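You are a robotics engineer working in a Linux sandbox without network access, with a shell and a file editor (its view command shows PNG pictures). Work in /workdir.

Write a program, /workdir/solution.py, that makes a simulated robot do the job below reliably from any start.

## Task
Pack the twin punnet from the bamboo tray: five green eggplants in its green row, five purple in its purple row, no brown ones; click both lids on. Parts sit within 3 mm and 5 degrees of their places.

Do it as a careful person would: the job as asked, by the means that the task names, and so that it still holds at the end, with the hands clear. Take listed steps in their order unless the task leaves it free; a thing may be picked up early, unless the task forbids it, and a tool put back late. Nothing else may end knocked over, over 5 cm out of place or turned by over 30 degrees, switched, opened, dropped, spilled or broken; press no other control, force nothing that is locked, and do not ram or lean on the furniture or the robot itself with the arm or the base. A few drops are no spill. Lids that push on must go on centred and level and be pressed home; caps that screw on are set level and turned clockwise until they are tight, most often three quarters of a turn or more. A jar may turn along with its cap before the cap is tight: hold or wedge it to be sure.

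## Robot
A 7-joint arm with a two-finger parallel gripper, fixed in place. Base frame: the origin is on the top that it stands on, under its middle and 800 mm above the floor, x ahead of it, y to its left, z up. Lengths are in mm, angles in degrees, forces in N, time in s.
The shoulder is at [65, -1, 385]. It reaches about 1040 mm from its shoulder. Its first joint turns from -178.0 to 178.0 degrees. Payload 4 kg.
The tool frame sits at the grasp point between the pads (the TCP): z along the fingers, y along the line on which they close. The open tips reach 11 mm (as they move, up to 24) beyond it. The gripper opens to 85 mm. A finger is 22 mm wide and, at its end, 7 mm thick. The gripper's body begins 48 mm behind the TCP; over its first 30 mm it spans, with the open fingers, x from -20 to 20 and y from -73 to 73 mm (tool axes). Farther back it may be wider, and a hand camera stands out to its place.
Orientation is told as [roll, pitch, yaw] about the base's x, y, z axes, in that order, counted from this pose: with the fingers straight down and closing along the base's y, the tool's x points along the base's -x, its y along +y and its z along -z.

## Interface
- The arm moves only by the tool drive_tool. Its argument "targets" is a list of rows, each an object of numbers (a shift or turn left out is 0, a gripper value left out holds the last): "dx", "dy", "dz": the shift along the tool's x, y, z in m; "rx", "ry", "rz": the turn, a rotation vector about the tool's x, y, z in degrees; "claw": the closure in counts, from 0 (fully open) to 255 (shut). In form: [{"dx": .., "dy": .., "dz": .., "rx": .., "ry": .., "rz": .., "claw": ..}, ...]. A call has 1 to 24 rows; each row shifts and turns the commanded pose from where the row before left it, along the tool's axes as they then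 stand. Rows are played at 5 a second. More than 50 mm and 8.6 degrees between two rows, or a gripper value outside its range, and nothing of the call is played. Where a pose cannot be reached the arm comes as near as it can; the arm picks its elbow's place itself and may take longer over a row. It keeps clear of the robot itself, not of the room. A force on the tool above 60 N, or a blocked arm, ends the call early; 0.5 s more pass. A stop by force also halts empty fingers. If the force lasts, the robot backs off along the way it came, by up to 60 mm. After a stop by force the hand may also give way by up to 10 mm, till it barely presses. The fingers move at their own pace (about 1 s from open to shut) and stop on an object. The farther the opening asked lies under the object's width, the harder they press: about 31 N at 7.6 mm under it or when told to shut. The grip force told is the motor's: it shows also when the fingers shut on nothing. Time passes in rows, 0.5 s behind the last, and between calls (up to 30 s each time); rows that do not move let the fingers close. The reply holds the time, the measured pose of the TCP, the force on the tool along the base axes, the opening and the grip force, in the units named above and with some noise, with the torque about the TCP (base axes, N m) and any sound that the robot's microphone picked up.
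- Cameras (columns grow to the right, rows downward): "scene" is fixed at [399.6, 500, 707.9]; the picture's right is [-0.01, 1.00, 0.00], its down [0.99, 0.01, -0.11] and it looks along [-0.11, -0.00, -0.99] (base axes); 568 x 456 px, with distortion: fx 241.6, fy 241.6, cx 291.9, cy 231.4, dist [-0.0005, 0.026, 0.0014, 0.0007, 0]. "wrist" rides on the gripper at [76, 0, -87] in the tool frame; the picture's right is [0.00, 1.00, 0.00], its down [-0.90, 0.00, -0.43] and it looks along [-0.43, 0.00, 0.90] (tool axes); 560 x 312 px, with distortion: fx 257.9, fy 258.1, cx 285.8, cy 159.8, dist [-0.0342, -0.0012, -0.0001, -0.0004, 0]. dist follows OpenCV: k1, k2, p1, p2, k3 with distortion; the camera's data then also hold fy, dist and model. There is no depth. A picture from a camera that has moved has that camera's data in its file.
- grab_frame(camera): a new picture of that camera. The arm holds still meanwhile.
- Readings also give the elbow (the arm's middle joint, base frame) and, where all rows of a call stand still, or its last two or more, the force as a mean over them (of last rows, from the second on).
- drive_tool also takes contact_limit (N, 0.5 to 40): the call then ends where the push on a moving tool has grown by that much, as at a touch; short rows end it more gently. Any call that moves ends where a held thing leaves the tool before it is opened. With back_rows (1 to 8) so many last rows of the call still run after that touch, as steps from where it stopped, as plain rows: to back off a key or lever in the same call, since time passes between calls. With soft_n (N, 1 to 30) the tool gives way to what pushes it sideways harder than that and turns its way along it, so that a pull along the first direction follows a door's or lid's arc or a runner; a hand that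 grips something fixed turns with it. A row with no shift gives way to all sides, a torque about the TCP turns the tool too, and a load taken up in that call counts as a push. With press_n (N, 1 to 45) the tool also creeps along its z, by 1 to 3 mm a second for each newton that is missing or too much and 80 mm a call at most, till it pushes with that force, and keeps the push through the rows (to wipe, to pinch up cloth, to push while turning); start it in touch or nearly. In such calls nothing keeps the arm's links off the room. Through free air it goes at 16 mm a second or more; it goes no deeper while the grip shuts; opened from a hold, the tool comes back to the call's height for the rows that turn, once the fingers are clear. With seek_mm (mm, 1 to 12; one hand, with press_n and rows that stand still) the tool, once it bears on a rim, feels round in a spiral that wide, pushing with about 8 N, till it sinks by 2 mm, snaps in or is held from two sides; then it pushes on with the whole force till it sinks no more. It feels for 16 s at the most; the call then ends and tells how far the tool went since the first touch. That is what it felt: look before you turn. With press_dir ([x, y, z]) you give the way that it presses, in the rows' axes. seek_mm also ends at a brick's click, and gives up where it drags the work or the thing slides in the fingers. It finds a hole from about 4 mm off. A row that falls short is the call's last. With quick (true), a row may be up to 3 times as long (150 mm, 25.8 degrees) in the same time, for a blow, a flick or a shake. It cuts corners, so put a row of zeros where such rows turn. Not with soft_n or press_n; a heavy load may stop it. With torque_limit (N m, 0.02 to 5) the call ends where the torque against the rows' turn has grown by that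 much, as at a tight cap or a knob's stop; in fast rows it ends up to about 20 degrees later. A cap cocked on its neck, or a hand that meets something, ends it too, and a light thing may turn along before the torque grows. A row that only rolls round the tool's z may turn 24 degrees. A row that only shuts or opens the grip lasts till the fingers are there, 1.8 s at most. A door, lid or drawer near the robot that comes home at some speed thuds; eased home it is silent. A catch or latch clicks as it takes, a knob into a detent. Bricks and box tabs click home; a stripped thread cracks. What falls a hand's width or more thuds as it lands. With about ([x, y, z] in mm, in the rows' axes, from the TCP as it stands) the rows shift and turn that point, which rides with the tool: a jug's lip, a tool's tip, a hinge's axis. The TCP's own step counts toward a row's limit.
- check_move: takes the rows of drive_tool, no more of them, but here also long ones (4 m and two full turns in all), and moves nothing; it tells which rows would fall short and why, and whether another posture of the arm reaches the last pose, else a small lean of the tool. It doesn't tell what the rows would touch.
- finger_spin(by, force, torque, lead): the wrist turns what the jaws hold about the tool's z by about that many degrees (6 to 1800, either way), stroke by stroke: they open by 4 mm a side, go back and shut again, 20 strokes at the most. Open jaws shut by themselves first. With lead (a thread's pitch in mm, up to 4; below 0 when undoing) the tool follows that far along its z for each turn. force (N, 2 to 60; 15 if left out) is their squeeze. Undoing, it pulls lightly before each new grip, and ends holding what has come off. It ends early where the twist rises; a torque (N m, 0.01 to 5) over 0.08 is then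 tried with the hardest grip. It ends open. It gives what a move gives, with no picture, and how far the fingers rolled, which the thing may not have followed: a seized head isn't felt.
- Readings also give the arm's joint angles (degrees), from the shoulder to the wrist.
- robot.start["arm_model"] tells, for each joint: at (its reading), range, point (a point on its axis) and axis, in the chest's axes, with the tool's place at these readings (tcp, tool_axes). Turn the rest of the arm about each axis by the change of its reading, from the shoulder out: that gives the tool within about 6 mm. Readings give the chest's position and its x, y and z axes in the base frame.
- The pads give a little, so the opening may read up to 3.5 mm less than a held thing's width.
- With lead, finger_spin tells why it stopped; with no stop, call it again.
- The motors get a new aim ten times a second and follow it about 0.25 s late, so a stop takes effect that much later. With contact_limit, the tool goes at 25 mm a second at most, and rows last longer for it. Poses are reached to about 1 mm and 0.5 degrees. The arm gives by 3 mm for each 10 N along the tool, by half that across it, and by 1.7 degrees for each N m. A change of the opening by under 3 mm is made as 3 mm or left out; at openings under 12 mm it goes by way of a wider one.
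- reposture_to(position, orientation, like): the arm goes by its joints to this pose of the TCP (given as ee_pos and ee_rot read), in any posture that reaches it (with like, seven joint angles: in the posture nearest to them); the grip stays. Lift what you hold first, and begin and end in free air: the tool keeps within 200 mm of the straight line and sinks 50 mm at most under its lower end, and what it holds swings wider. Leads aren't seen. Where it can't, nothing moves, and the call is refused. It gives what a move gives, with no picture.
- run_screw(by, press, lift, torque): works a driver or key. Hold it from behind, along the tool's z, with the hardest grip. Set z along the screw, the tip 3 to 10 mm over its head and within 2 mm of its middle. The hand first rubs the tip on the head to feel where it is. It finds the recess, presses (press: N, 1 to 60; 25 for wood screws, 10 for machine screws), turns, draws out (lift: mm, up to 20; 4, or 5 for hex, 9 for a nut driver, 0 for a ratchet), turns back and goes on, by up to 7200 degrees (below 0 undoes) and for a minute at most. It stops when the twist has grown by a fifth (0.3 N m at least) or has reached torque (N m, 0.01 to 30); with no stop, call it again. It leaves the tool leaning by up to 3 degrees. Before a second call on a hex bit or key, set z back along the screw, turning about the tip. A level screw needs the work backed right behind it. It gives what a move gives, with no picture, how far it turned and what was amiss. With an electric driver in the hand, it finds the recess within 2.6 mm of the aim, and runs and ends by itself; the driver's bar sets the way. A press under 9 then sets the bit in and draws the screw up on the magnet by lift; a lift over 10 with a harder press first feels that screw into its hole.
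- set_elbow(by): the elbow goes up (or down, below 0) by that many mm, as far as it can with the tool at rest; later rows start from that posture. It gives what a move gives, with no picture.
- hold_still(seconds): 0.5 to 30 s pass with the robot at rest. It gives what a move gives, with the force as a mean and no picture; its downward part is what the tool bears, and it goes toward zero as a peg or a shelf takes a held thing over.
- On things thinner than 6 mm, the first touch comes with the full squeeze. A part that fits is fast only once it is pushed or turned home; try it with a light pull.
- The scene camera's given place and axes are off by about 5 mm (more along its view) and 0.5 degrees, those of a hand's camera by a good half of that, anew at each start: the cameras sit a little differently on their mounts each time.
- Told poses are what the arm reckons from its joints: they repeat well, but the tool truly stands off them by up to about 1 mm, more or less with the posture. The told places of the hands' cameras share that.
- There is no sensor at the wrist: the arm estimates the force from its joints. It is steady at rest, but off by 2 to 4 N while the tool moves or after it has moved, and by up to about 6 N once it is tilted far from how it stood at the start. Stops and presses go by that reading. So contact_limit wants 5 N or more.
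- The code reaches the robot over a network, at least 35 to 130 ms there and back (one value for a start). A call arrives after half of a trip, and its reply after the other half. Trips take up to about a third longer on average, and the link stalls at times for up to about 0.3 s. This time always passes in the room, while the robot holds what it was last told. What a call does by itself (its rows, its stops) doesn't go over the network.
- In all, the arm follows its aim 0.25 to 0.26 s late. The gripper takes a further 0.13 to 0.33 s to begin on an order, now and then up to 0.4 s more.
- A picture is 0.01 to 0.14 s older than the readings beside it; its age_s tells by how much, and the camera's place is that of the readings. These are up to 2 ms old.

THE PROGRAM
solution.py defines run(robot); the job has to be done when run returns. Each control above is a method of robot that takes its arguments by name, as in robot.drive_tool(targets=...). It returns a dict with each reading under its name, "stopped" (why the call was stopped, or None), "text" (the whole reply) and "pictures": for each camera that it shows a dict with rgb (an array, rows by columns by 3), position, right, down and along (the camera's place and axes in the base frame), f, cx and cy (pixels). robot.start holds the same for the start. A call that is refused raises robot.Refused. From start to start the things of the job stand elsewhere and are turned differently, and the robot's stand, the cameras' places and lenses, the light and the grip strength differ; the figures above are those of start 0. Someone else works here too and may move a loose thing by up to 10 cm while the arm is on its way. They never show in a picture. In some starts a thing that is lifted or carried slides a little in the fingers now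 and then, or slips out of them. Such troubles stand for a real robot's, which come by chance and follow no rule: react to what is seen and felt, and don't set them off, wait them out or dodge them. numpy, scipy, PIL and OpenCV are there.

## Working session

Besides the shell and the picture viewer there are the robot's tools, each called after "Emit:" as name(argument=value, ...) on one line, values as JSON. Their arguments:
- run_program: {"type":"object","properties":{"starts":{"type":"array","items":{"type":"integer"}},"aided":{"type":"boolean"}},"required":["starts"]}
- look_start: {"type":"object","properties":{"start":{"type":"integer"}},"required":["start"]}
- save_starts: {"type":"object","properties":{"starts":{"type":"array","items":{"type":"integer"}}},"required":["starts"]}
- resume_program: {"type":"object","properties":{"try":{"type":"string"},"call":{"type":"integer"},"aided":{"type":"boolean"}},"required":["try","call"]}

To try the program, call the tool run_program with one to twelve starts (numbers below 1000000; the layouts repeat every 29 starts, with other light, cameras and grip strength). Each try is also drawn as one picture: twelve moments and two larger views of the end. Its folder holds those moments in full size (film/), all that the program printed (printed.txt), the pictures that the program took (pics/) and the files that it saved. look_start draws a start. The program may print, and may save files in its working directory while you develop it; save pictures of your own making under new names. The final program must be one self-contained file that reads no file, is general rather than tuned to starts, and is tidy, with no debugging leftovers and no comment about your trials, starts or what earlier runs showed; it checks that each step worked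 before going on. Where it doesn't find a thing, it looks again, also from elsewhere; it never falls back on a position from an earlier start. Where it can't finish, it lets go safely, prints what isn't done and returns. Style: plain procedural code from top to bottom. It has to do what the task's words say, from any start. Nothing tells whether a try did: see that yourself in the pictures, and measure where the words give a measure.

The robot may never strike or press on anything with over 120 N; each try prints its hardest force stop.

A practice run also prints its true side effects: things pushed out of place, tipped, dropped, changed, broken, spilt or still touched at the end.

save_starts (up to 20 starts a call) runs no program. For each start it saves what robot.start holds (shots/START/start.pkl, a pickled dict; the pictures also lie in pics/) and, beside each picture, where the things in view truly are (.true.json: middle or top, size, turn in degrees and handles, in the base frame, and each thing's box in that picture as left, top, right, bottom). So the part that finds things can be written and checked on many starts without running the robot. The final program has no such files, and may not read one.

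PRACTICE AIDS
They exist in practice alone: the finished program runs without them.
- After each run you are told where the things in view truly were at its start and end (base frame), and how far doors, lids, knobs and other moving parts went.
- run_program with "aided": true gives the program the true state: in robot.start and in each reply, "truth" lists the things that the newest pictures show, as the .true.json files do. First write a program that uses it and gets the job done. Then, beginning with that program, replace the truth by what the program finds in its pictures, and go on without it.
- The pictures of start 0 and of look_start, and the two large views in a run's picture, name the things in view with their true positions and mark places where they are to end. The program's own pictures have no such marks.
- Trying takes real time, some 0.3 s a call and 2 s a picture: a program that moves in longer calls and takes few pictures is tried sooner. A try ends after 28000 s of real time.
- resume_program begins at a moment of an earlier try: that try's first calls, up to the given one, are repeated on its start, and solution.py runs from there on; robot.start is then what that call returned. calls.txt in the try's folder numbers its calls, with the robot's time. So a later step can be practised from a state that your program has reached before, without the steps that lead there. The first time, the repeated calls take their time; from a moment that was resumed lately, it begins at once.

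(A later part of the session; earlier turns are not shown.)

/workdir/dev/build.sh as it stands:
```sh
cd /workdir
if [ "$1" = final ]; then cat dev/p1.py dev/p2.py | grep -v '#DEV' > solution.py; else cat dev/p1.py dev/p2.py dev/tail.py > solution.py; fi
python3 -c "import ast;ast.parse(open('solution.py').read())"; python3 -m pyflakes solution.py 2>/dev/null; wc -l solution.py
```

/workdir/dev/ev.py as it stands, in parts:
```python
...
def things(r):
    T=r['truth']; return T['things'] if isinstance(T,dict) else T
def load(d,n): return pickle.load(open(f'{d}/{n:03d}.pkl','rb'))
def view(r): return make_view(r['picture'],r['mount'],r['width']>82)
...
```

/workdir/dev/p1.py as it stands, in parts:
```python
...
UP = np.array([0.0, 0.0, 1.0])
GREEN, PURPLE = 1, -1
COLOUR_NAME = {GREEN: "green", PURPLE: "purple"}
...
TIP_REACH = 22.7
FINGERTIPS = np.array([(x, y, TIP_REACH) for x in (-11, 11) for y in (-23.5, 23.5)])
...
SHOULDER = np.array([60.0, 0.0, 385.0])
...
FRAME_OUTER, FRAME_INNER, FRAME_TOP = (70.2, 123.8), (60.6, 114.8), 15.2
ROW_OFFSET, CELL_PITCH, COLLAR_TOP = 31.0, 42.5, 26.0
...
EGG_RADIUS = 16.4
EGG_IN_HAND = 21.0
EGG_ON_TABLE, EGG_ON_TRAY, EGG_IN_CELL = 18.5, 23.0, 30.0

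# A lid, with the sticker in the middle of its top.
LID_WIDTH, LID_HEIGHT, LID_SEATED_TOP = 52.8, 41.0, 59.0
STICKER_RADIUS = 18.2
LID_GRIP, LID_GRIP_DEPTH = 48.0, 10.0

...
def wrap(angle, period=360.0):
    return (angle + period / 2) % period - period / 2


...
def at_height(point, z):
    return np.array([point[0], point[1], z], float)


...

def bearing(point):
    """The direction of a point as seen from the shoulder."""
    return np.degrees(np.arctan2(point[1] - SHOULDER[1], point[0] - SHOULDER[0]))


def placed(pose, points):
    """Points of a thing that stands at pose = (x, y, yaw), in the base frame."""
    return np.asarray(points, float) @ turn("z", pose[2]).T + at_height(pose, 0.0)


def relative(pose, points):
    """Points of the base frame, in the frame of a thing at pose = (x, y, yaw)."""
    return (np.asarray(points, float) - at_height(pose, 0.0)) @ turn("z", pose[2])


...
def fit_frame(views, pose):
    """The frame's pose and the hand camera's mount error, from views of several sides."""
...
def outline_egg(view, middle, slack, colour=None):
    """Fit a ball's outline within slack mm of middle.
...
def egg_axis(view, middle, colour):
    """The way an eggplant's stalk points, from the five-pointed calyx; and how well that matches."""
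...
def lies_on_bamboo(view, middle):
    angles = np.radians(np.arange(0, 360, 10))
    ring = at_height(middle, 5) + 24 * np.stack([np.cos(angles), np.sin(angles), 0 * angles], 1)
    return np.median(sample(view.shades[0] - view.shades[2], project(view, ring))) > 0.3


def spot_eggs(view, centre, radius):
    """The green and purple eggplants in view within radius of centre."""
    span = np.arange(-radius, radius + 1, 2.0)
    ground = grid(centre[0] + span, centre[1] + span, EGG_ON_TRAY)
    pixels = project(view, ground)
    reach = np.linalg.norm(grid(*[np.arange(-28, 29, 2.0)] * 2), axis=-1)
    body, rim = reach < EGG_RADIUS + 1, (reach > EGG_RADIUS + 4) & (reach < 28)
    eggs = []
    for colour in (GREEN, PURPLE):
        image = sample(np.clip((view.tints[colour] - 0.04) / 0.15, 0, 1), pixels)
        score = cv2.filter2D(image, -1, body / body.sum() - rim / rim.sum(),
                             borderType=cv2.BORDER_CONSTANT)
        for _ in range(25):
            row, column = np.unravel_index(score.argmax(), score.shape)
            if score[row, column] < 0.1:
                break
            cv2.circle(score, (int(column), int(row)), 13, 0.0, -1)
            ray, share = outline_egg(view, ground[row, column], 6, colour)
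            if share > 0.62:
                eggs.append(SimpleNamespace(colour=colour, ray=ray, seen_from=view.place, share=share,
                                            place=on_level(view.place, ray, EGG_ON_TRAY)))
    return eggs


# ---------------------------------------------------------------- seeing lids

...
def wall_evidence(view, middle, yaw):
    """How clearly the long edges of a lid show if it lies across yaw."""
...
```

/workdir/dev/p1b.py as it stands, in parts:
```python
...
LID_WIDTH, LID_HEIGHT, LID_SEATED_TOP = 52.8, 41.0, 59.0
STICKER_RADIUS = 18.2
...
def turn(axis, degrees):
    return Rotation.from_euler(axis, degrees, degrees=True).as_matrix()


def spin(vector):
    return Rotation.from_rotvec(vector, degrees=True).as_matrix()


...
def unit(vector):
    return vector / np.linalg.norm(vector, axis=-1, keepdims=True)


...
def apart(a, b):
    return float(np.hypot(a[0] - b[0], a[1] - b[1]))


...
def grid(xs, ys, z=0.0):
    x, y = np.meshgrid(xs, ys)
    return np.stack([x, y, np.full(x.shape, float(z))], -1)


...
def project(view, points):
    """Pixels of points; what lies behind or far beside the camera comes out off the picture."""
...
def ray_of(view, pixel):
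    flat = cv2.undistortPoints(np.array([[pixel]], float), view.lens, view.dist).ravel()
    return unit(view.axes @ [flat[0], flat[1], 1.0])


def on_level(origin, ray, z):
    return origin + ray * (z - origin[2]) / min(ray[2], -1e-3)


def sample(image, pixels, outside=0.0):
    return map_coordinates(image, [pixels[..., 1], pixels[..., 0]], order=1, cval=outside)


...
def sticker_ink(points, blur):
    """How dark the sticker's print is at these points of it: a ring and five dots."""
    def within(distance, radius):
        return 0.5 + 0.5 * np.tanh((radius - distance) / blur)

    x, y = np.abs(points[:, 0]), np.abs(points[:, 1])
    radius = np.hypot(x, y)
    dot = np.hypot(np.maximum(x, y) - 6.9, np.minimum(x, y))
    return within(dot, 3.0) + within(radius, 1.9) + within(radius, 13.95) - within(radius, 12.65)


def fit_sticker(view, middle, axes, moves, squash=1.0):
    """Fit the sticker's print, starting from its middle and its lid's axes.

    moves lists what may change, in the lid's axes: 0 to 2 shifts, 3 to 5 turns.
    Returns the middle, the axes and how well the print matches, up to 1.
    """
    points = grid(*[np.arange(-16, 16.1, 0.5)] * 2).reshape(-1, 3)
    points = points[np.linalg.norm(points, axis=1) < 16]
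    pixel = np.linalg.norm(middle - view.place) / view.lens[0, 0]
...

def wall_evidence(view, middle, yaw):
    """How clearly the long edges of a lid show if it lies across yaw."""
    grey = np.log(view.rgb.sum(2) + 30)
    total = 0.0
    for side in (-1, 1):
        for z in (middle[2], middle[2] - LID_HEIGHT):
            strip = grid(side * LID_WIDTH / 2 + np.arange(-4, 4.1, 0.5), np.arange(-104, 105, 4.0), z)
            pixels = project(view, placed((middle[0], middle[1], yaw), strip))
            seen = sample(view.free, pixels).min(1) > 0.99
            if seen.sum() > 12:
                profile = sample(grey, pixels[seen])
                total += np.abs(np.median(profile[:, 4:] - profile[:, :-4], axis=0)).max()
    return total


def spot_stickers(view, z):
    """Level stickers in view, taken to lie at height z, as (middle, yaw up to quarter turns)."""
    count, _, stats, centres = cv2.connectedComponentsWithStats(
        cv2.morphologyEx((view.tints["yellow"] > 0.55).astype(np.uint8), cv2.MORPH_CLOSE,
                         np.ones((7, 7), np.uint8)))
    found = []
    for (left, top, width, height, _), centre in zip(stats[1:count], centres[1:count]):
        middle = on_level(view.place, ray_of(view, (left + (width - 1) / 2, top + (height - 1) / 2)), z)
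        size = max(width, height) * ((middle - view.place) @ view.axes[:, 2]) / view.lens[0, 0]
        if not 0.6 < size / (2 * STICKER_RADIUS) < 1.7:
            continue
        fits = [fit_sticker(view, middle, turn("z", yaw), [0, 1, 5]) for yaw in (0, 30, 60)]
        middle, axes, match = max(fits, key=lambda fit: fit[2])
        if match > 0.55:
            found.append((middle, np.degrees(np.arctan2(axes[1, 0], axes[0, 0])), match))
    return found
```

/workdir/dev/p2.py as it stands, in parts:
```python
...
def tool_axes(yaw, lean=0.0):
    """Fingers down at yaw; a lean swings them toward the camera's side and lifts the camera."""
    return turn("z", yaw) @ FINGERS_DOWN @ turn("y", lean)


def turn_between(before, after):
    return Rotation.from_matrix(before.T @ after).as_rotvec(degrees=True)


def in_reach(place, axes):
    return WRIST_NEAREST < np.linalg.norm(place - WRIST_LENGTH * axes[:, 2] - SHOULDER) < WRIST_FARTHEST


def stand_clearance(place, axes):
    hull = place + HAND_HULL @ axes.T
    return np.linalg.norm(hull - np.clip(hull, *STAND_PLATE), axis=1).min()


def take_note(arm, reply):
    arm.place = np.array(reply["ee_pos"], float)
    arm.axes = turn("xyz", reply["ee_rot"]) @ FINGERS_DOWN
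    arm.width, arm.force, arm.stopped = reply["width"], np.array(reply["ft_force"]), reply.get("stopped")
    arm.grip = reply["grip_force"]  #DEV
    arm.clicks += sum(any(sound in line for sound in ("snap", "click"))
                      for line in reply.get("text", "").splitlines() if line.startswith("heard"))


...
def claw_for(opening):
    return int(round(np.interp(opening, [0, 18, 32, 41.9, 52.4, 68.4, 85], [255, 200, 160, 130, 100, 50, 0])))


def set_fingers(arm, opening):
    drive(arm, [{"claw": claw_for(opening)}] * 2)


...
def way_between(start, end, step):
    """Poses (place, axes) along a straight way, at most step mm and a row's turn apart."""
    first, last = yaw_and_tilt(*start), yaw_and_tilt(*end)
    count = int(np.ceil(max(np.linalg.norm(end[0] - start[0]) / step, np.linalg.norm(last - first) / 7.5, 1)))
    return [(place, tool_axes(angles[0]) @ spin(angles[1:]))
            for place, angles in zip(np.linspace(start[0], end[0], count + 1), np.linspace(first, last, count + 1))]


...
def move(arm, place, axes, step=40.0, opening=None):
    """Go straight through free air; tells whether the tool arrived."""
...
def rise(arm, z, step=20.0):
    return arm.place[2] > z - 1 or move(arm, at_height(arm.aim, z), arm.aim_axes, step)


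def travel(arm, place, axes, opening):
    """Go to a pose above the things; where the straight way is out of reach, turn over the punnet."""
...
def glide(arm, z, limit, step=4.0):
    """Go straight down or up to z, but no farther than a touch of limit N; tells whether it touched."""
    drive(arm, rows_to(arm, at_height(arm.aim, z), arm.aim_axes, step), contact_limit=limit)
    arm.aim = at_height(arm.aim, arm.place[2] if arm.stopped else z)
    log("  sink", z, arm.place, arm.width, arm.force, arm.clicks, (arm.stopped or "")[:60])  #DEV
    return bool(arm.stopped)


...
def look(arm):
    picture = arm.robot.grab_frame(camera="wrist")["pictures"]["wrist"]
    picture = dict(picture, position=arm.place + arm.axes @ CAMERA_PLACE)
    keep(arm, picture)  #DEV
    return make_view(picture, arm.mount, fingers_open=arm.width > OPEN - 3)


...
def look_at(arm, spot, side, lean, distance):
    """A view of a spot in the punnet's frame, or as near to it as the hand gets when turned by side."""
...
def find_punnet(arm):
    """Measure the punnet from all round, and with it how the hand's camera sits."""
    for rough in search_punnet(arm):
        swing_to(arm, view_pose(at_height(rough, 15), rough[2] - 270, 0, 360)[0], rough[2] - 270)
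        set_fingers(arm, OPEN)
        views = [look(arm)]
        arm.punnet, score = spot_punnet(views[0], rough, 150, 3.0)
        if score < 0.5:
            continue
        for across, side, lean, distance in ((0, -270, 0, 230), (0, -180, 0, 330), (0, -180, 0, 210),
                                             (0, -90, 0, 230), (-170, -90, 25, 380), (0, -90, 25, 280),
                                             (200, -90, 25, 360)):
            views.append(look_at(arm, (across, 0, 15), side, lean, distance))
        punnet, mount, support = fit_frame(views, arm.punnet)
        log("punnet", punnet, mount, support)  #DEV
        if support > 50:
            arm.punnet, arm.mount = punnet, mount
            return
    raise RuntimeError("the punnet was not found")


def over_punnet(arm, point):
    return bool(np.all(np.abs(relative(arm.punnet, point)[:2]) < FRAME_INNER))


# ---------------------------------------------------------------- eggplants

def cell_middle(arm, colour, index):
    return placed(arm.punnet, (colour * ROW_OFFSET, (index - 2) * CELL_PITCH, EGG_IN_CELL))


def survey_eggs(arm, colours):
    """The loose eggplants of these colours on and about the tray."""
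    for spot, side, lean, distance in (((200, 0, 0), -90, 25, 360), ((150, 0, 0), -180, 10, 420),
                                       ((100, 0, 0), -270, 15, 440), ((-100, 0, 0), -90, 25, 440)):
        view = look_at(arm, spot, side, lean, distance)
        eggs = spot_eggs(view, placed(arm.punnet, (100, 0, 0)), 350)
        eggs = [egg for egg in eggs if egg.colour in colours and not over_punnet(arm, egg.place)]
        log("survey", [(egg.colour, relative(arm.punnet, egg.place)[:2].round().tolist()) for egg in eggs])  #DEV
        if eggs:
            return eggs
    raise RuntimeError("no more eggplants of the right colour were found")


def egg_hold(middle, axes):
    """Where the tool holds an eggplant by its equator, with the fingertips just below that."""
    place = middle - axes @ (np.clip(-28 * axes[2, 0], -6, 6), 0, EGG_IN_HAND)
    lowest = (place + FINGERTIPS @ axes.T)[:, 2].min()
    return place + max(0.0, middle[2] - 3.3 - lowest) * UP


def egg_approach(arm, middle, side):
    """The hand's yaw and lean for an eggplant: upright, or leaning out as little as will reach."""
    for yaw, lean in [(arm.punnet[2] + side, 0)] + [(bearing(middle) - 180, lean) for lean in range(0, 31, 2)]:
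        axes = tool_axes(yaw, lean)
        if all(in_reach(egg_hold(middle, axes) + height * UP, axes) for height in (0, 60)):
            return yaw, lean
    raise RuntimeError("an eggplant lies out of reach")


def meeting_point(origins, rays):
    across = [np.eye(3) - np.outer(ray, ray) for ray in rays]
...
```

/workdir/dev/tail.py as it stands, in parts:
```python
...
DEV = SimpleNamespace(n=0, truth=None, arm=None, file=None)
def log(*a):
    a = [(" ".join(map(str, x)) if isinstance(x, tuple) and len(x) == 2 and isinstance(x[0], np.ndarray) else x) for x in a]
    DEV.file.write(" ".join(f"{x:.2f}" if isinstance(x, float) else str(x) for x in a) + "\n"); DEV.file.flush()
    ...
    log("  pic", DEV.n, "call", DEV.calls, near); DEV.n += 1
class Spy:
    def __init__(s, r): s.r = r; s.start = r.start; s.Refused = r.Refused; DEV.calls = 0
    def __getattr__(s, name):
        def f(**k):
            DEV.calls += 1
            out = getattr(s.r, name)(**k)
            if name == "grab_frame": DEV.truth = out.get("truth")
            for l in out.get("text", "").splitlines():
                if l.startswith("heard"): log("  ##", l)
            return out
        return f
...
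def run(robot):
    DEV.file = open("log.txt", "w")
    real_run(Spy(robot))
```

```bash
cd /workdir && grep -h -B0 -A1 "heard: snap" runs/01[34]_start*/log.txt | grep sink | awk '{print}' | sed 's/.*sink [0-9.]* \[[-0-9. ]* \([0-9.]*\) *\].*/\1/' | tr '\n' ' '; echo; cp dev/p1b.py dev/p1.py && python3 - <<'E'
s=open('dev/p1.py').read()
s=s.replace("""    dot = np.hypot(np.maximum(x, y) - 6.9, np.minimum(x, y))
    return within(dot, 3.0) + within(radius, 1.9) + within(radius, 13.95) - within(radius, 12.65)""","""    dot = np.hypot(np.maximum(x, y) - 6.85, np.minimum(x, y))
    return within(dot, 3.0) + within(radius, 1.9) + within(radius, 13.85) - within(radius, 12.55)""")
a=s.index("def fit_sticker");b=s.index("def wall_evidence")
s=s[:a]+'''def fit_sticker(views, middle, axes, moves, squash=1.0):
    """Fit the sticker's print in these views, starting from its middle and its lid's axes.

    moves lists what may change, in the lid's axes: 0 to 2 shifts, 3 to 5 turns.
    Returns the middle, the axes and how well the print matches, up to 1.
    """
    points = grid(*[np.arange(-16, 16.1, 0.5)] * 2).reshape(-1, 3)
    points = points[np.linalg.norm(points, axis=1) < 16]
    pixel = np.mean([np.linalg.norm(middle - view.place) / view.lens[0, 0] for view in views])

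    def moved(x):
        change = np.zeros(6)
        change[moves] = x
        return middle + axes @ change[:3], axes @ spin(change[3:])

    def misses(x, images, ink):
        centre, turned = moved(x)
        world = centre + points * [squash, 1, 1] @ turned.T
        seen = np.array([sample(image, project(view, world)) for view, image in zip(views, images)])
        return (unit(seen.mean(1, keepdims=True) - seen + 1e-9) - ink).ravel()

    x = np.zeros(len(moves))
    for extra in (1.6, 0.7, 0.25):
        images = [cv2.GaussianBlur(view.rgb[..., 0], (0, 0), max(extra / pixel, 0.4)) for view in views]
        ink = sticker_ink(points, 1.15 * np.hypot(extra, pixel))
        ink = unit(ink - ink.mean())
        fit = least_squares(lambda x: misses(x - 100, images, ink), x + 100, diff_step=5e-4, max_nfev=40)
        x = fit.x - 100
    return *moved(x), 1 - fit.cost / len(views)


def sticker_near(views, middle, axes, moves, squash=1.0):
    """Find a sticker within some cm of middle; gives its middle and its lid's axes, or None."""
    around = middle + grid(np.arange(-30, 31.0), np.arange(-45, 46.0)).reshape(-1, 3) @ axes.T
    yellow = sample(views[0].tints["yellow"], project(views[0], around)) > 0.55
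    if yellow.sum() < 150:
        return None
    fits = [fit_sticker(views, start, axes, moves, squash) for start in (middle, around[yellow].mean(0))]
    middle, axes, match = max(fits, key=lambda fit: fit[2])
    return (middle, axes) if match > 0.7 else None


'''+s[b:]
a=s.index("def spot_stickers")
s=s[:a]+'''def spot_stickers(view):
    """The stickers in view, as (middle, yaw up to quarter turns); about as high as a lid on the table, or higher."""
    count, _, stats, _ = cv2.connectedComponentsWithStats(
        cv2.morphologyEx((view.tints["yellow"] > 0.55).astype(np.uint8), cv2.MORPH_CLOSE,
                         np.ones((7, 7), np.uint8)))
    found = []
    for left, top, width, height, _ in stats[1:count]:
        middle = on_level(view.place, ray_of(view, (left + (width - 1) / 2, top + (height - 1) / 2)), LID_HEIGHT)
        size = max(width, height) * ((middle - view.place) @ view.axes[:, 2]) / view.lens[0, 0]
        if not 0.6 < size / (2 * STICKER_RADIUS) < 1.7:
            continue
        fits = [fit_sticker([view], middle, turn("z", yaw), [0, 1, 2, 5]) for yaw in (0, 30, 60)]
        middle, axes, match = max(fits, key=lambda fit: fit[2])
        if match > 0.55:
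            found.append((middle, np.degrees(np.arctan2(axes[1, 0], axes[0, 0])), match))
    return found
'''
open('dev/p1.py','w').write(s)
E
cat > dev/t7.py <<'E'
import sys;sys.path.insert(0,'/workdir/dev')
from ev import *
E=[]
for d in sorted(glob.glob('/workdir/runs/014_start*')):
    L=open(d+'/log.txt').read().splitlines();n=None;o=d[-3:];k=0
    for l in L:
        m=re.match(r'  pic (\d+)',l)
        if m: n=int(m[1])
        if l.startswith('stickers') and k<3:
            k+=1
            r=load(d,n);v=view(r)
            for mid,yaw,match in spot_stickers(v):
                T=[t for t in things(r) if 'lid' in t['name']]
                t=min(T,key=lambda t:apart(t['centre'],mid))
                o+=f" {t['centre'][2]+20:.0f}:{mid[2]-t['centre'][2]-20:+.0f}({match:.2f})"
    print(o)
E
python3 dev/t7.py
```

```text
82.6 83.8 83.3 83.1  83.2 83.3 83.1 82.9 83.5 83.3 83.3 83.5 83.4 83.3 83.1 83.5 83.5 82.6 82.7 83.5 83.4 83.5 83.5 83.3 83.1 82.7 83.1 83.6 83.4 83.2 83.5 83.2 83.3 83.2  83.1 
101 41:-2(0.99) 41:-1(0.99) 59:-1(0.98) 41:-1(0.99) 59:+0(0.98) 41:-1(0.99)
108 41:-2(0.99) 41:-1(0.98) 59:+0(0.98) 41:-1(0.98) 59:-1(0.98) 41:-1(0.98)
109 41:-1(0.99) 41:-3(0.99) 41:-2(0.99) 41:-2(0.99) 59:+0(0.99) 41:-2(0.99)
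110 41:-1(0.98) 41:-1(0.99) 59:+2(0.96) 41:-1(0.98) 59:+0(0.96) 41:-1(0.99)
111 41:-2(0.99) 41:-2(0.99) 41:-2(0.99) 62:+0(0.99) 62:+1(0.98) 41:-1(0.99)
112 41:-2(0.96) 41:+0(0.97) 41:-0(0.96) 59:-1(0.94) 59:-1(0.95) 41:-2(0.96)
113 41:-3(0.92) 41:-1(0.99) 41:-2(0.93) 59:-1(0.99) 59:-1(0.99) 41:-3(0.99)
114 41:-1(0.99) 41:-0(0.99) 59:+1(0.97) 41:-1(0.99) 59:-0(0.98) 41:-2(0.99)
115 41:-2(0.98) 41:+1(0.99) 59:+0(0.97) 41:-1(0.98) 59:-1(0.97) 41:-1(0.99)
116
117 41:-1(0.98) 41:-1(0.98) 41:-1(0.98) 59:-2(0.99) 59:-3(0.99) 41:-1(0.98)
118 41:-1(0.97) 41:-1(0.96) 59:+1(0.94) 41:-0(0.97) 59:+1(0.93) 41:-1(0.97)
```

```bash
cd /workdir && cp dev/p2.py dev/p2_old.py && python3 - <<'E'
s=open('dev/p2.py').read()
s=s.replace('''    arm.width, arm.force, arm.stopped = reply["width"], np.array(reply["ft_force"]), reply.get("stopped")
    arm.grip = reply["grip_force"]  #DEV
''','''    arm.width, arm.grip, arm.stopped = reply["width"], reply["grip_force"], reply.get("stopped")
    arm.force = np.array(reply["ft_force"])  #DEV
''')
s=s.replace('''        punnet, mount, support = fit_frame(views, arm.punnet)
        log("punnet", punnet, mount, support)  #DEV
        if support > 50:
            arm.punnet, arm.mount = punnet, mount
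            return
''','''        for shift in ((0, 0, 0), (5, 0, 0), (-5, 0, 0), (0, 5, 0), (0, -5, 0)):
            punnet, mount, support = fit_frame(views, arm.punnet + shift)
            log("punnet", punnet, mount, support)  #DEV
            if support > 82:
                arm.punnet, arm.mount = punnet, mount
                return
''')
a=s.index("def over_punnet")
s=s[:a]+'''def over_punnet(arm, point):
    return bool(np.all(np.abs(relative(arm.punnet, point)[:2]) < FRAME_OUTER))


# ---------------------------------------------------------------- eggplants

def cell_middle(arm, colour, index):
    return placed(arm.punnet, (colour * ROW_OFFSET, (index - 2) * CELL_PITCH, EGG_IN_CELL))


def survey_eggs(arm, colours):
    """The eggplants of these colours that are not in their row, as (colour, middle)."""
    for spot, side, lean, distance in (((200, 0, 0), -90, 25, 360), ((0, 0, 0), -90, 25, 330),
                                       ((150, 0, 0), -180, 10, 420), ((100, 0, 0), -270, 15, 440),
                                       ((-100, 0, 0), -90, 25, 440), ((0, -150, 0), -90, 25, 460)):
        view = look_at(arm, spot, side, lean, distance)
        eggs = []
        for colour in colours:
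            for ray in spot_eggs(view, placed(arm.punnet, (50, 0, 0)), 400, colour):
                middle = on_level(view.place, ray, EGG_ON_PUNNET)
                if not over_punnet(arm, middle):
                    eggs.append((colour, on_level(view.place, ray, EGG_ON_TRAY)))
                elif abs(relative(arm.punnet, middle)[0] - colour * ROW_OFFSET) > 15:
                    eggs.append((colour, middle))
        log("survey", [(c, relative(arm.punnet, p)[:2].round().tolist()) for c, p in eggs])  #DEV
        if eggs:
            return eggs
    raise RuntimeError("no more eggplants of the right colour were found")


def egg_hold(middle, axes):
    """Where the tool holds an eggplant by its equator, with the fingertips just below that."""
    place = middle - axes @ (np.clip(-28 * axes[2, 0], -6, 6), 0, EGG_IN_HAND)
    lowest = (place + FINGERTIPS @ axes.T)[:, 2].min()
    return place + max(0.0, middle[2] - 3.3 - lowest) * UP


def reaches_egg(middle, axes):
    poses = [(egg_hold(middle, axes) + height * UP, axes) for height in (0, 30, 60)]
    return all(in_reach(*pose) and stand_clearance(*pose) > 10 for pose in poses)


def egg_approach(middle, yaw):
    """The hand's yaw and lean for an eggplant: upright, or leaning as little as will reach."""
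    options = [(yaw, 0)] + [(bearing(middle) - side, lean) for side in (180, 0) for lean in range(0, 31, 2)]
    return next((option for option in options if reaches_egg(middle, tool_axes(*option))), None)


def meeting_point(origins, rays):
    """Where rays come closest, and by how much they miss that point."""
    across = [np.eye(3) - np.outer(ray, ray) for ray in rays]
    point = np.linalg.solve(sum(across), sum(a @ origin for a, origin in zip(across, origins)))
    return point, max(np.linalg.norm(a @ (point - origin)) for a, origin in zip(across, origins))


def aim_at_egg(arm, middle, colour, axes):
    """Look at an eggplant from above and from just over the grasp; its middle and stalk, or None."""
    place = egg_hold(middle, axes)
    above = at_height(place - 50 * unit(at_height(axes[:, 0], 0)), 102)
    views, rays = [], []
    for hover in (above, place + 32 * UP):
        if not (move(arm, hover, axes) if views else travel(arm, hover, axes, EGG_OPENING)):
            return None
        views.append(look(arm))
        ray, share = outline_egg(views[-1], middle, 7, colour)
        log("aim", share, on_level(views[-1].place, ray, middle[2]))  #DEV
        if share < 0.5:
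            return None
        rays.append(ray)
        middle = on_level(views[-1].place, ray, middle[2])
    point, gap = meeting_point([view.place for view in views], rays)
    level = EGG_ON_TRAY if lies_on_bamboo(views[0], middle) else EGG_ON_TABLE
    log("meet", point, gap, level)  #DEV
    if gap > 1.2 or abs(point[2] - middle[2]) > 15:
        return None
    if abs(point[2] - level) < 5:
        point = np.mean([on_level(view.place, ray, level) for view, ray in zip(views, rays)], axis=0)
    stalk, match = egg_axis(views[0], point, colour)
    log("stalk", stalk, tilt_of(stalk), match)  #DEV
    return point, stalk if match > 0.5 else UP


def holds_egg(arm):
    return 29.8 < arm.width < 46


def righting(stalk, axes):
    """Half of the turn, in the hand's axes, that stands an eggplant up as far as one grip can."""
    if tilt_of(stalk) < 8:
        return np.zeros(3)
    whole = unit(np.cross(stalk, UP)) * tilt_of(stalk) @ axes
    return np.clip(whole / 2, (-7.5, -22, 0), (7.5, 22, 0))


def shift_egg(arm, middle, taking, cell, giving):
    """Take an eggplant with the hand's axes at taking and set it into the cell with them at giving.

    Tells whether it was taken at all.
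    """
    place = egg_hold(middle, taking)
    taken = move(arm, place + 30 * UP, taking, opening=EGG_OPENING) and not glide(arm, place[2], 9, step=5)
    if taken:
        set_fingers(arm, EGG_GRIP)
        log("gripped", middle, arm.place, arm.width, arm.grip)  #DEV
        look(arm)  #DEV
        goal = cell - giving @ ((middle - arm.place) @ arm.axes)
        way = [(place + 10 * UP, taking), (goal + 10 * UP, giving)]
        if apart(middle, cell) > 8:
            way[:1] = [(at_height(place, 100), taking), (at_height(goal, 100), giving)]
        for pose in way:
            if not (holds_egg(arm) and move(arm, *pose, step=25)):
                log("!! egg lost")  #DEV
                break
        if holds_egg(arm):
            log("held")  #DEV
            look(arm)  #DEV
            glide(arm, goal[2] - 3, 6, step=3)
            glide(arm, arm.place[2], 20)
        set_fingers(arm, arm.width + 6)
        set_fingers(arm, EGG_OPENING - 2)
    rise(arm, 85, step=10)
    return taken


def egg_in_cell(arm, cell, colour):
    """Look straight down into a cell; gives its eggplant's middle and stalk, or None."""
    axes = tool_axes(arm.punnet[2] - 90)
    travel(arm, at_height(cell - 60 * axes[:, 0], 102), axes, EGG_OPENING)
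    view = look(arm)
    ray, share = outline_egg(view, cell, 7)
    middle = on_level(view.place, ray, EGG_IN_CELL)
    stalk, match = egg_axis(view, middle, colour)
    log("egg", share, relative((*cell[:2], arm.punnet[2]), middle)[:2], tilt_of(stalk), match)  #DEV
    return (middle, stalk) if share > 0.4 and match > 0.6 else None


def seat_egg(arm, cell, colour):
    """Check that an eggplant stands in this cell, and set it straight if it is off centre or tipped."""
    upright = tool_axes(arm.punnet[2] - 90)
    for rounds_left in range(5, -1, -1):
        egg = egg_in_cell(arm, cell, colour)
        if egg is None:
            return False
        middle, stalk = egg
        if (apart(middle, cell) < 2.4 and tilt_of(stalk) < 9.5) or not rounds_left:
            return True
        half = righting(stalk, upright)
        shift_egg(arm, middle, upright @ spin(-half), cell, upright @ spin(half))


def fetch_egg(arm, colour, middle, yaw, cell):
    """One go at bringing an eggplant to a cell; tells whether it was taken up."""
    approach = egg_approach(middle, yaw)
    egg = approach and aim_at_egg(arm, middle, colour, tool_axes(*approach))
    if egg is None:
        return False
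    (yaw, lean), (middle, stalk) = approach, egg
    half = np.zeros(3)
    if tilt_of(stalk) > 20:
        along = yaw + wrap(np.degrees(np.arctan2(stalk[1], stalk[0])) - yaw, 180)
        if not over_punnet(arm, middle) and reaches_egg(middle, tool_axes(along)):
            yaw, lean = along, 0
            travel(arm, at_height(middle, 100), tool_axes(yaw), EGG_OPENING)
        half = righting(stalk, tool_axes(yaw)) * (lean == 0)
    return shift_egg(arm, middle, tool_axes(yaw, lean) @ spin(-half),
                     cell, tool_axes(arm.punnet[2] - 90, lean) @ spin(half))


def check_row(arm, colour):
    """Look into a row's cells, set straight what stands in them, and note which are empty."""
    arm.empty[colour] = [index for index in range(5) if not seat_egg(arm, cell_middle(arm, colour, index), colour)]
    log("row", colour, arm.empty[colour])  #DEV


def fill_rows(arm):
    eggs, failures = [], 0
    while any(arm.empty.values()):
        if failures > 11:
            raise RuntimeError("an eggplant could not be brought to its cell")
        eggs = [egg for egg in eggs if arm.empty[egg[0]]]
        eggs = eggs or survey_eggs(arm, [colour for colour, cells in arm.empty.items() if cells])
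        colour, middle = eggs.pop(int(np.argmin([relative(arm.punnet, egg[1])[0] for egg in eggs])))
        cell = cell_middle(arm, colour, arm.empty[colour][0])
        log("== egg", colour, middle, "to", cell)  #DEV
        taken = fetch_egg(arm, colour, middle, arm.punnet[2] - 90 - 45 * (failures % 4), cell)
        if taken and seat_egg(arm, cell, colour):
            arm.empty[colour].pop(0)
            failures = 0
        else:
            log("!! egg failed")  #DEV
            eggs, failures = [], failures + 1
            if taken:
                check_row(arm, colour)


# ---------------------------------------------------------------- lids

def seat_of(arm, colour):
    """Where the sticker of this row's lid is when that lid is home."""
    return placed(arm.punnet, (colour * ROW_OFFSET, 0, LID_SEATED_TOP))


def survey_lids(arm):
    """The next loose lid, as its sticker's middle and its axes: one on the punnet, else the outermost."""
    closed = [seat_of(arm, colour) for colour in COLOUR_NAME if colour not in arm.open_rows]
    for spot, side, lean, distance in (((-170, 0, 0), -90, 25, 380), ((-170, 0, 0), -180, 0, 400),
                                       ((-170, 0, 0), -270, 25, 380), ((-100, -120, 0), -90, 25, 460),
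                                       ((100, 0, 0), -90, 25, 460)):
        view = look_at(arm, spot, side, lean, distance)
        stickers = [(middle, yaw) for middle, yaw in spot_stickers(view)
                    if all(apart(middle, seat) > 12 for seat in closed)]
        log("stickers", [relative(arm.punnet, s[0]).round().tolist() for s in stickers])  #DEV
        if stickers:
            middle, yaw = max(stickers, key=lambda sticker: apart(sticker[0], SHOULDER))
            if middle[2] < LID_HEIGHT + 5:
                middle = on_level(view.place, unit(middle - view.place), LID_HEIGHT)
            yaw = max((yaw, yaw + 90), key=lambda across: wall_evidence(view, middle, across))
            return middle, turn("z", arm.punnet[2] + wrap(yaw - arm.punnet[2], 180))
    raise RuntimeError("no lid was found")


def lid_grasp(middle, axes, side, lean, shift):
    """The pose that takes a lid across, shift mm from its middle, with the fingertips on its walls."""
    tool = axes @ tool_axes(side, lean)
    return middle + axes @ (0, shift, -LID_GRIP_DEPTH) - 20 * tool[:, 2], tool


def plan_lid_grasp(middle, axes, parking, failed):
    """The plainest grasp that is in reach, clear of the stand and has not failed, as (side, lean, shift)."""
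    def awkwardness(option):
        side, lean, shift = option
        twist = wrap(np.degrees(np.arctan2(axes[1, 0], axes[0, 0])) + side - bearing(middle) + 180)
        failures = sum(grasp == option and apart(where, middle) < 10 for where, grasp in failed)
        return lean + abs(shift) / 2 + 8 * (side != -90) + max(0, abs(twist) - 125) + 15 * failures

    options = [(side, lean, shift) for side in (-90, -270) for lean in range(0, 51, 5)
               for shift in (0, 25, -25, 50, -50, 75, -75) if middle[2] < LID_HEIGHT + 5 or lean == shift == 0]
    for option in sorted(options, key=awkwardness):
        place, tool = lid_grasp(middle, axes, *option)
        way = way_between((place + 110 * UP, tool), (place, tool), 20)
        if option[1:] != (0, 0):
            way += way_between((place, tool), lid_grasp(*parking, *option), 20)
        if all(in_reach(*pose) and stand_clearance(*pose) > 12 for pose in way):
            return option
    raise RuntimeError("a lid lies out of reach")


def in_picture(view, point):
    return bool(np.all(np.abs(project(view, point) - view.lens[:2, 2]) < view.lens[:2, 2] - 35))


def measure_lid(arm, middle, axes):
    """A lid's exact pose, seen from over its grasp and, unless it lies flat on the table, from above."""
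    views = [look(arm)]
    if not in_picture(views[0], middle):
        return middle, axes
    lid = sticker_near(views, middle, axes, [0, 1, 2, 3, 4, 5])
    if lid is None:
        return None
    log("lid rough", lid[0] - middle, turn_between(axes, lid[1]))  #DEV
    if lid[0][2] < LID_HEIGHT + 4 and tilt_of(lid[1][:, 2]) < 4:
        return sticker_near(views, on_level(views[0].place, unit(lid[0] - views[0].place), LID_HEIGHT), axes, [0, 1, 5])
    move(arm, arm.place + 25 * UP - 60 * arm.axes[:, 0], arm.axes)
    return sticker_near(views + [look(arm)], *lid, [0, 1, 2, 3, 4, 5])


def take_lid(arm, middle, axes, grasp, opening):
    """Measure the lid and grip it; gives its pose, or None if that failed."""
    place, tool = lid_grasp(middle, axes, *grasp)
    if not (travel(arm, place + 110 * UP, tool, opening) and move(arm, place + 45 * UP, tool, step=25)):
        return None
    lid = measure_lid(arm, middle, axes)
    if lid is None or tilt_of(lid[1][:, 2]) > 40:
        return None
    log("lid seen", lid[0] - middle, turn_between(axes, lid[1]))  #DEV
    place, tool = lid_grasp(*lid, *grasp)
    if not move(arm, place + 25 * UP, tool, step=15):
        return None
    if glide(arm, place[2], 9, step=3):
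        if arm.place[2] > place[2] + LID_GRIP_DEPTH - 3:
            return None
        glide(arm, arm.place[2] + 0.5, 20)
    set_fingers(arm, LID_GRIP)
    log("lid gripped", arm.place, arm.width, arm.grip)  #DEV
    view = look(arm)
    if in_picture(view, lid[0]) and sticker_near([view], *lid, [0, 1, 5], arm.width / LID_WIDTH) is None:
        return None
    return lid


def park_lid(arm, parking, grasp):
    """Slide the gripped lid just over the table to where the hand can take it upright."""
    place, tool = lid_grasp(*parking, *grasp)
    rise(arm, arm.place[2] + 4)
    if move(arm, place + 4 * UP, tool, step=15):
        glide(arm, place[2], 8)


def let_go_of_lid(arm, opening):
    set_fingers(arm, opening)
    rise(arm, 125, step=8)


def level_lid(view, middle, axes, squash=1.0):
    """A lid near this pose; a pitch too slight to be told from one view is taken as none."""
    lid = sticker_near([view], middle, axes, [0, 1, 2, 3, 5], squash)
    if lid and abs(turn_between(axes, lid[1])[0]) < 1.8:
        lid = sticker_near([view], middle, axes, [0, 1, 2, 5], squash)
    return lid


def carry_lid(arm, middle, axes, seat):
    """Carry the gripped lid over its row, centre and level it there, and lower it onto the collar."""
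    between_pads = np.array([1.0, 0.0, 1.0])
    in_hand, turned = (middle - arm.place) @ arm.axes * between_pads, arm.axes.T @ axes
    level = turn("z", arm.punnet[2])
    rise(arm, max(122, arm.place[2] + 50), step=15)
    for height in (50, 22):
        for _ in range(3):
            tool = level @ turned.T
            move(arm, seat + height * UP - tool @ in_hand, tool, step=20)
            expected = arm.place + arm.axes @ in_hand, arm.axes @ turned
            lid = level_lid(look(arm), *expected, arm.width / LID_WIDTH)
            if lid is None or np.linalg.norm(lid[0] - expected[0]) > 12:
                log("!! lid lost")  #DEV
                return
            log("lid held", height, (lid[0] - seat) @ level, turn_between(level, lid[1]), arm.width, arm.grip)  #DEV
            seen = (lid[0] - arm.place) @ arm.axes * between_pads
            if np.linalg.norm(seen - in_hand) < 1.5 and np.abs(turn_between(expected[1], lid[1])).max() < 1.5:
                break
            in_hand, turned = seen, arm.axes.T @ lid[1]
    glide(arm, max((seat - tool @ in_hand)[2] + 2, seat[2] + 16), 7, step=2)
    look(arm)  #DEV
    glide(arm, arm.place[2], 20)


def lid_on_row(arm, seat):
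    """Tells whether a lid sits centred and level on this row."""
    level = turn("z", arm.punnet[2])
    move(arm, seat + 75 * UP, tool_axes(arm.punnet[2] - 90), opening=68)
    lid = level_lid(look(arm), seat, level)
    log("lid on row", lid and ((lid[0] - seat) @ level, turn_between(level, lid[1])))  #DEV
    return bool(lid and np.linalg.norm(lid[0] - seat) < 4 and np.linalg.norm(turn_between(level, lid[1])) < 3)


def press_lid(arm, seat):
    """Press on the lid's top with the fingertips until it clicks; tells whether it did."""
    clicks = arm.clicks
    for limit in (20, 28, 36):
        move(arm, seat + (TIP_REACH + 10) * UP, tool_axes(arm.punnet[2] - 90), step=20, opening=20)
        glide(arm, seat[2] + TIP_REACH - 14, limit, step=2)
        if arm.clicks > clicks or arm.place[2] > seat[2] + TIP_REACH + 4.5:
            break
    rise(arm, 100)
    return arm.clicks > clicks


def close_row(arm, colour):
    seat = seat_of(arm, colour)
    parking = placed(arm.punnet, (-106, -30, LID_HEIGHT)), turn("z", arm.punnet[2])
    failed = []
    for _ in range(12):
        middle, axes = survey_lids(arm)
        grasp = plan_lid_grasp(middle, axes, parking, failed)
        opening = LID_TIGHT_OPENING if over_punnet(arm, middle) or len(failed) % 3 == 2 else LID_OPENING
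        log("== lid", colour, middle, grasp)  #DEV
        lid = take_lid(arm, middle, axes, grasp, opening)
        if lid is None:
            failed.append((middle, grasp))
            let_go_of_lid(arm, opening)
        elif grasp[1:] != (0, 0):
            failed = []
            park_lid(arm, parking, grasp)
            let_go_of_lid(arm, opening)
        else:
            carry_lid(arm, *lid, seat)
            let_go_of_lid(arm, LID_TIGHT_OPENING)
            if lid_on_row(arm, seat) and press_lid(arm, seat) and lid_on_row(arm, seat):
                arm.open_rows.remove(colour)
                return
    raise RuntimeError("a lid could not be put on")


# ---------------------------------------------------------------- the job

def run(robot):
    arm = SimpleNamespace(robot=robot, mount=np.zeros(6), punnet=None, clicks=0,
                          empty={GREEN: list(range(5)), PURPLE: list(range(5))}, open_rows=[GREEN, PURPLE])
    take_note(arm, robot.start)
    arm.aim, arm.aim_axes = arm.place, arm.axes
    try:
        find_punnet(arm)
        fill_rows(arm)
        check_row(arm, PURPLE)
        check_row(arm, GREEN)
        fill_rows(arm)
        close_row(arm, GREEN)
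        close_row(arm, PURPLE)
    except (RuntimeError, ValueError, robot.Refused) as trouble:
        print("Stopped:", trouble)
        if arm.grip > 1.5:
            glide(arm, 35, 7)
            set_fingers(arm, arm.width + 8)
    rise(arm, 200)
    look(arm)  #DEV
    for colour, name in COLOUR_NAME.items():
        if arm.empty[colour]:
            print(f"Not done: the {name} row lacks {len(arm.empty[colour])} of its eggplants.")
        if colour in arm.open_rows:
            print(f"Not done: the {name} row's lid is not clicked on.")
'''
open('dev/p2.py','w').write(s)

s=open('dev/p1.py').read()
s=s.replace('''EGG_IN_HAND = 21.0
EGG_ON_TABLE, EGG_ON_TRAY, EGG_IN_CELL = 18.5, 23.0, 30.0
''','''EGG_ON_TABLE, EGG_ON_TRAY, EGG_IN_CELL, EGG_ON_PUNNET = 18.0, 23.0, 30.0, 36.0
EGG_OPENING, EGG_GRIP, EGG_IN_HAND = 48.0, 28.0, 21.0
''')
s=s.replace("LID_GRIP, LID_GRIP_DEPTH = 48.0, 10.0","LID_OPENING, LID_TIGHT_OPENING, LID_GRIP, LID_GRIP_DEPTH = 68.0, 56.0, 46.3, 10.0")
s=s.replace('''def bearing(point):''','''def tilt_of(axis):
    return np.degrees(np.arccos(np.clip(axis[2], -1, 1)))


def bearing(point):''')
a=s.index("def spot_eggs");b=s.index("# ---------------------------------------------------------------- seeing lids")
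s=s[:a]+'''def spot_eggs(view, centre, radius, colour):
    """Rays through the eggplants of this colour that are in view within radius of centre."""
    span = np.arange(-radius, radius + 1, 2.0)
    ground = grid(centre[0] + span, centre[1] + span, EGG_ON_TRAY)
    reach = np.linalg.norm(grid(*[np.arange(-28, 29, 2.0)] * 2), axis=-1)
    body, rim = reach < EGG_RADIUS + 1, (reach > EGG_RADIUS + 4) & (reach < 28)
    image = sample(np.clip((view.tints[colour] - 0.04) / 0.15, 0, 1), project(view, ground))
    score = cv2.filter2D(image, -1, body / body.sum() - rim / rim.sum(), borderType=cv2.BORDER_CONSTANT)
    rays = []
    for _ in range(25):
        row, column = np.unravel_index(score.argmax(), score.shape)
        if score[row, column] < 0.1:
            break
        cv2.circle(score, (int(column), int(row)), 13, 0.0, -1)
        ray, share = outline_egg(view, ground[row, column], 6, colour)
        if share > 0.62:
            rays.append(ray)
    return rays


'''+s[b:]
s=s.replace("found.append((middle, np.degrees(np.arctan2(axes[1, 0], axes[0, 0])), match))","found.append((middle, np.degrees(np.arctan2(axes[1, 0], axes[0, 0]))))")
open('dev/p1.py','w').write(s)

s=open('dev/tail.py').read()
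s=s.replace('''            DEV.calls += 1
''','''            DEV.calls += 1
            if name == "drive_tool": k["targets"] = inject(k["targets"])
''')
s=s.replace('''class Spy:''','''FAULTS = dict(egg=0, lid=0)
def inject(rows):
    """Development only: open the jaws for a moment in mid carry, to practise the recovery."""
    arm = DEV.arm
    if arm is None or arm.grip < 1.5 or len(rows) < 4 or arm.place[2] < 95: return rows
    if np.hypot(rows[0].get("dx", 0), rows[0].get("dy", 0)) < 0.008: return rows
    kind = "egg" if arm.width < 42 else "lid"
    DEV.seen[kind] += 1
    if DEV.seen[kind] not in DEV.plan[kind]: return rows
    i = int(DEV.rng.integers(0, len(rows) - 2))
    log("!! injected", kind, i, len(rows))
    rows = [dict(r) for r in rows]
    rows[i]["claw"] = claw_for(40 if kind == "egg" else 56)
    rows[-1]["claw"] = claw_for(EGG_GRIP if kind == "egg" else LID_GRIP)
    return rows + [{}, {}]
class Spy:''')
s=s.replace('''    DEV.file = open("log.txt", "w")
''','''    DEV.file = open("log.txt", "w")
    DEV.rng = np.random.default_rng(int(np.asarray(robot.start["pictures"]["scene"]["rgb"], np.int64).sum()))
    DEV.seen = dict(egg=0, lid=0)
    DEV.plan = dict(egg=list(DEV.rng.choice(np.arange(1, 11), FAULTS["egg"], replace=False)), lid=list(DEV.rng.choice([1, 2], FAULTS["lid"], replace=False)))
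''')
open('dev/tail.py','w').write(s)
E
sh dev/build.sh
```

```text
1091 solution.py
```

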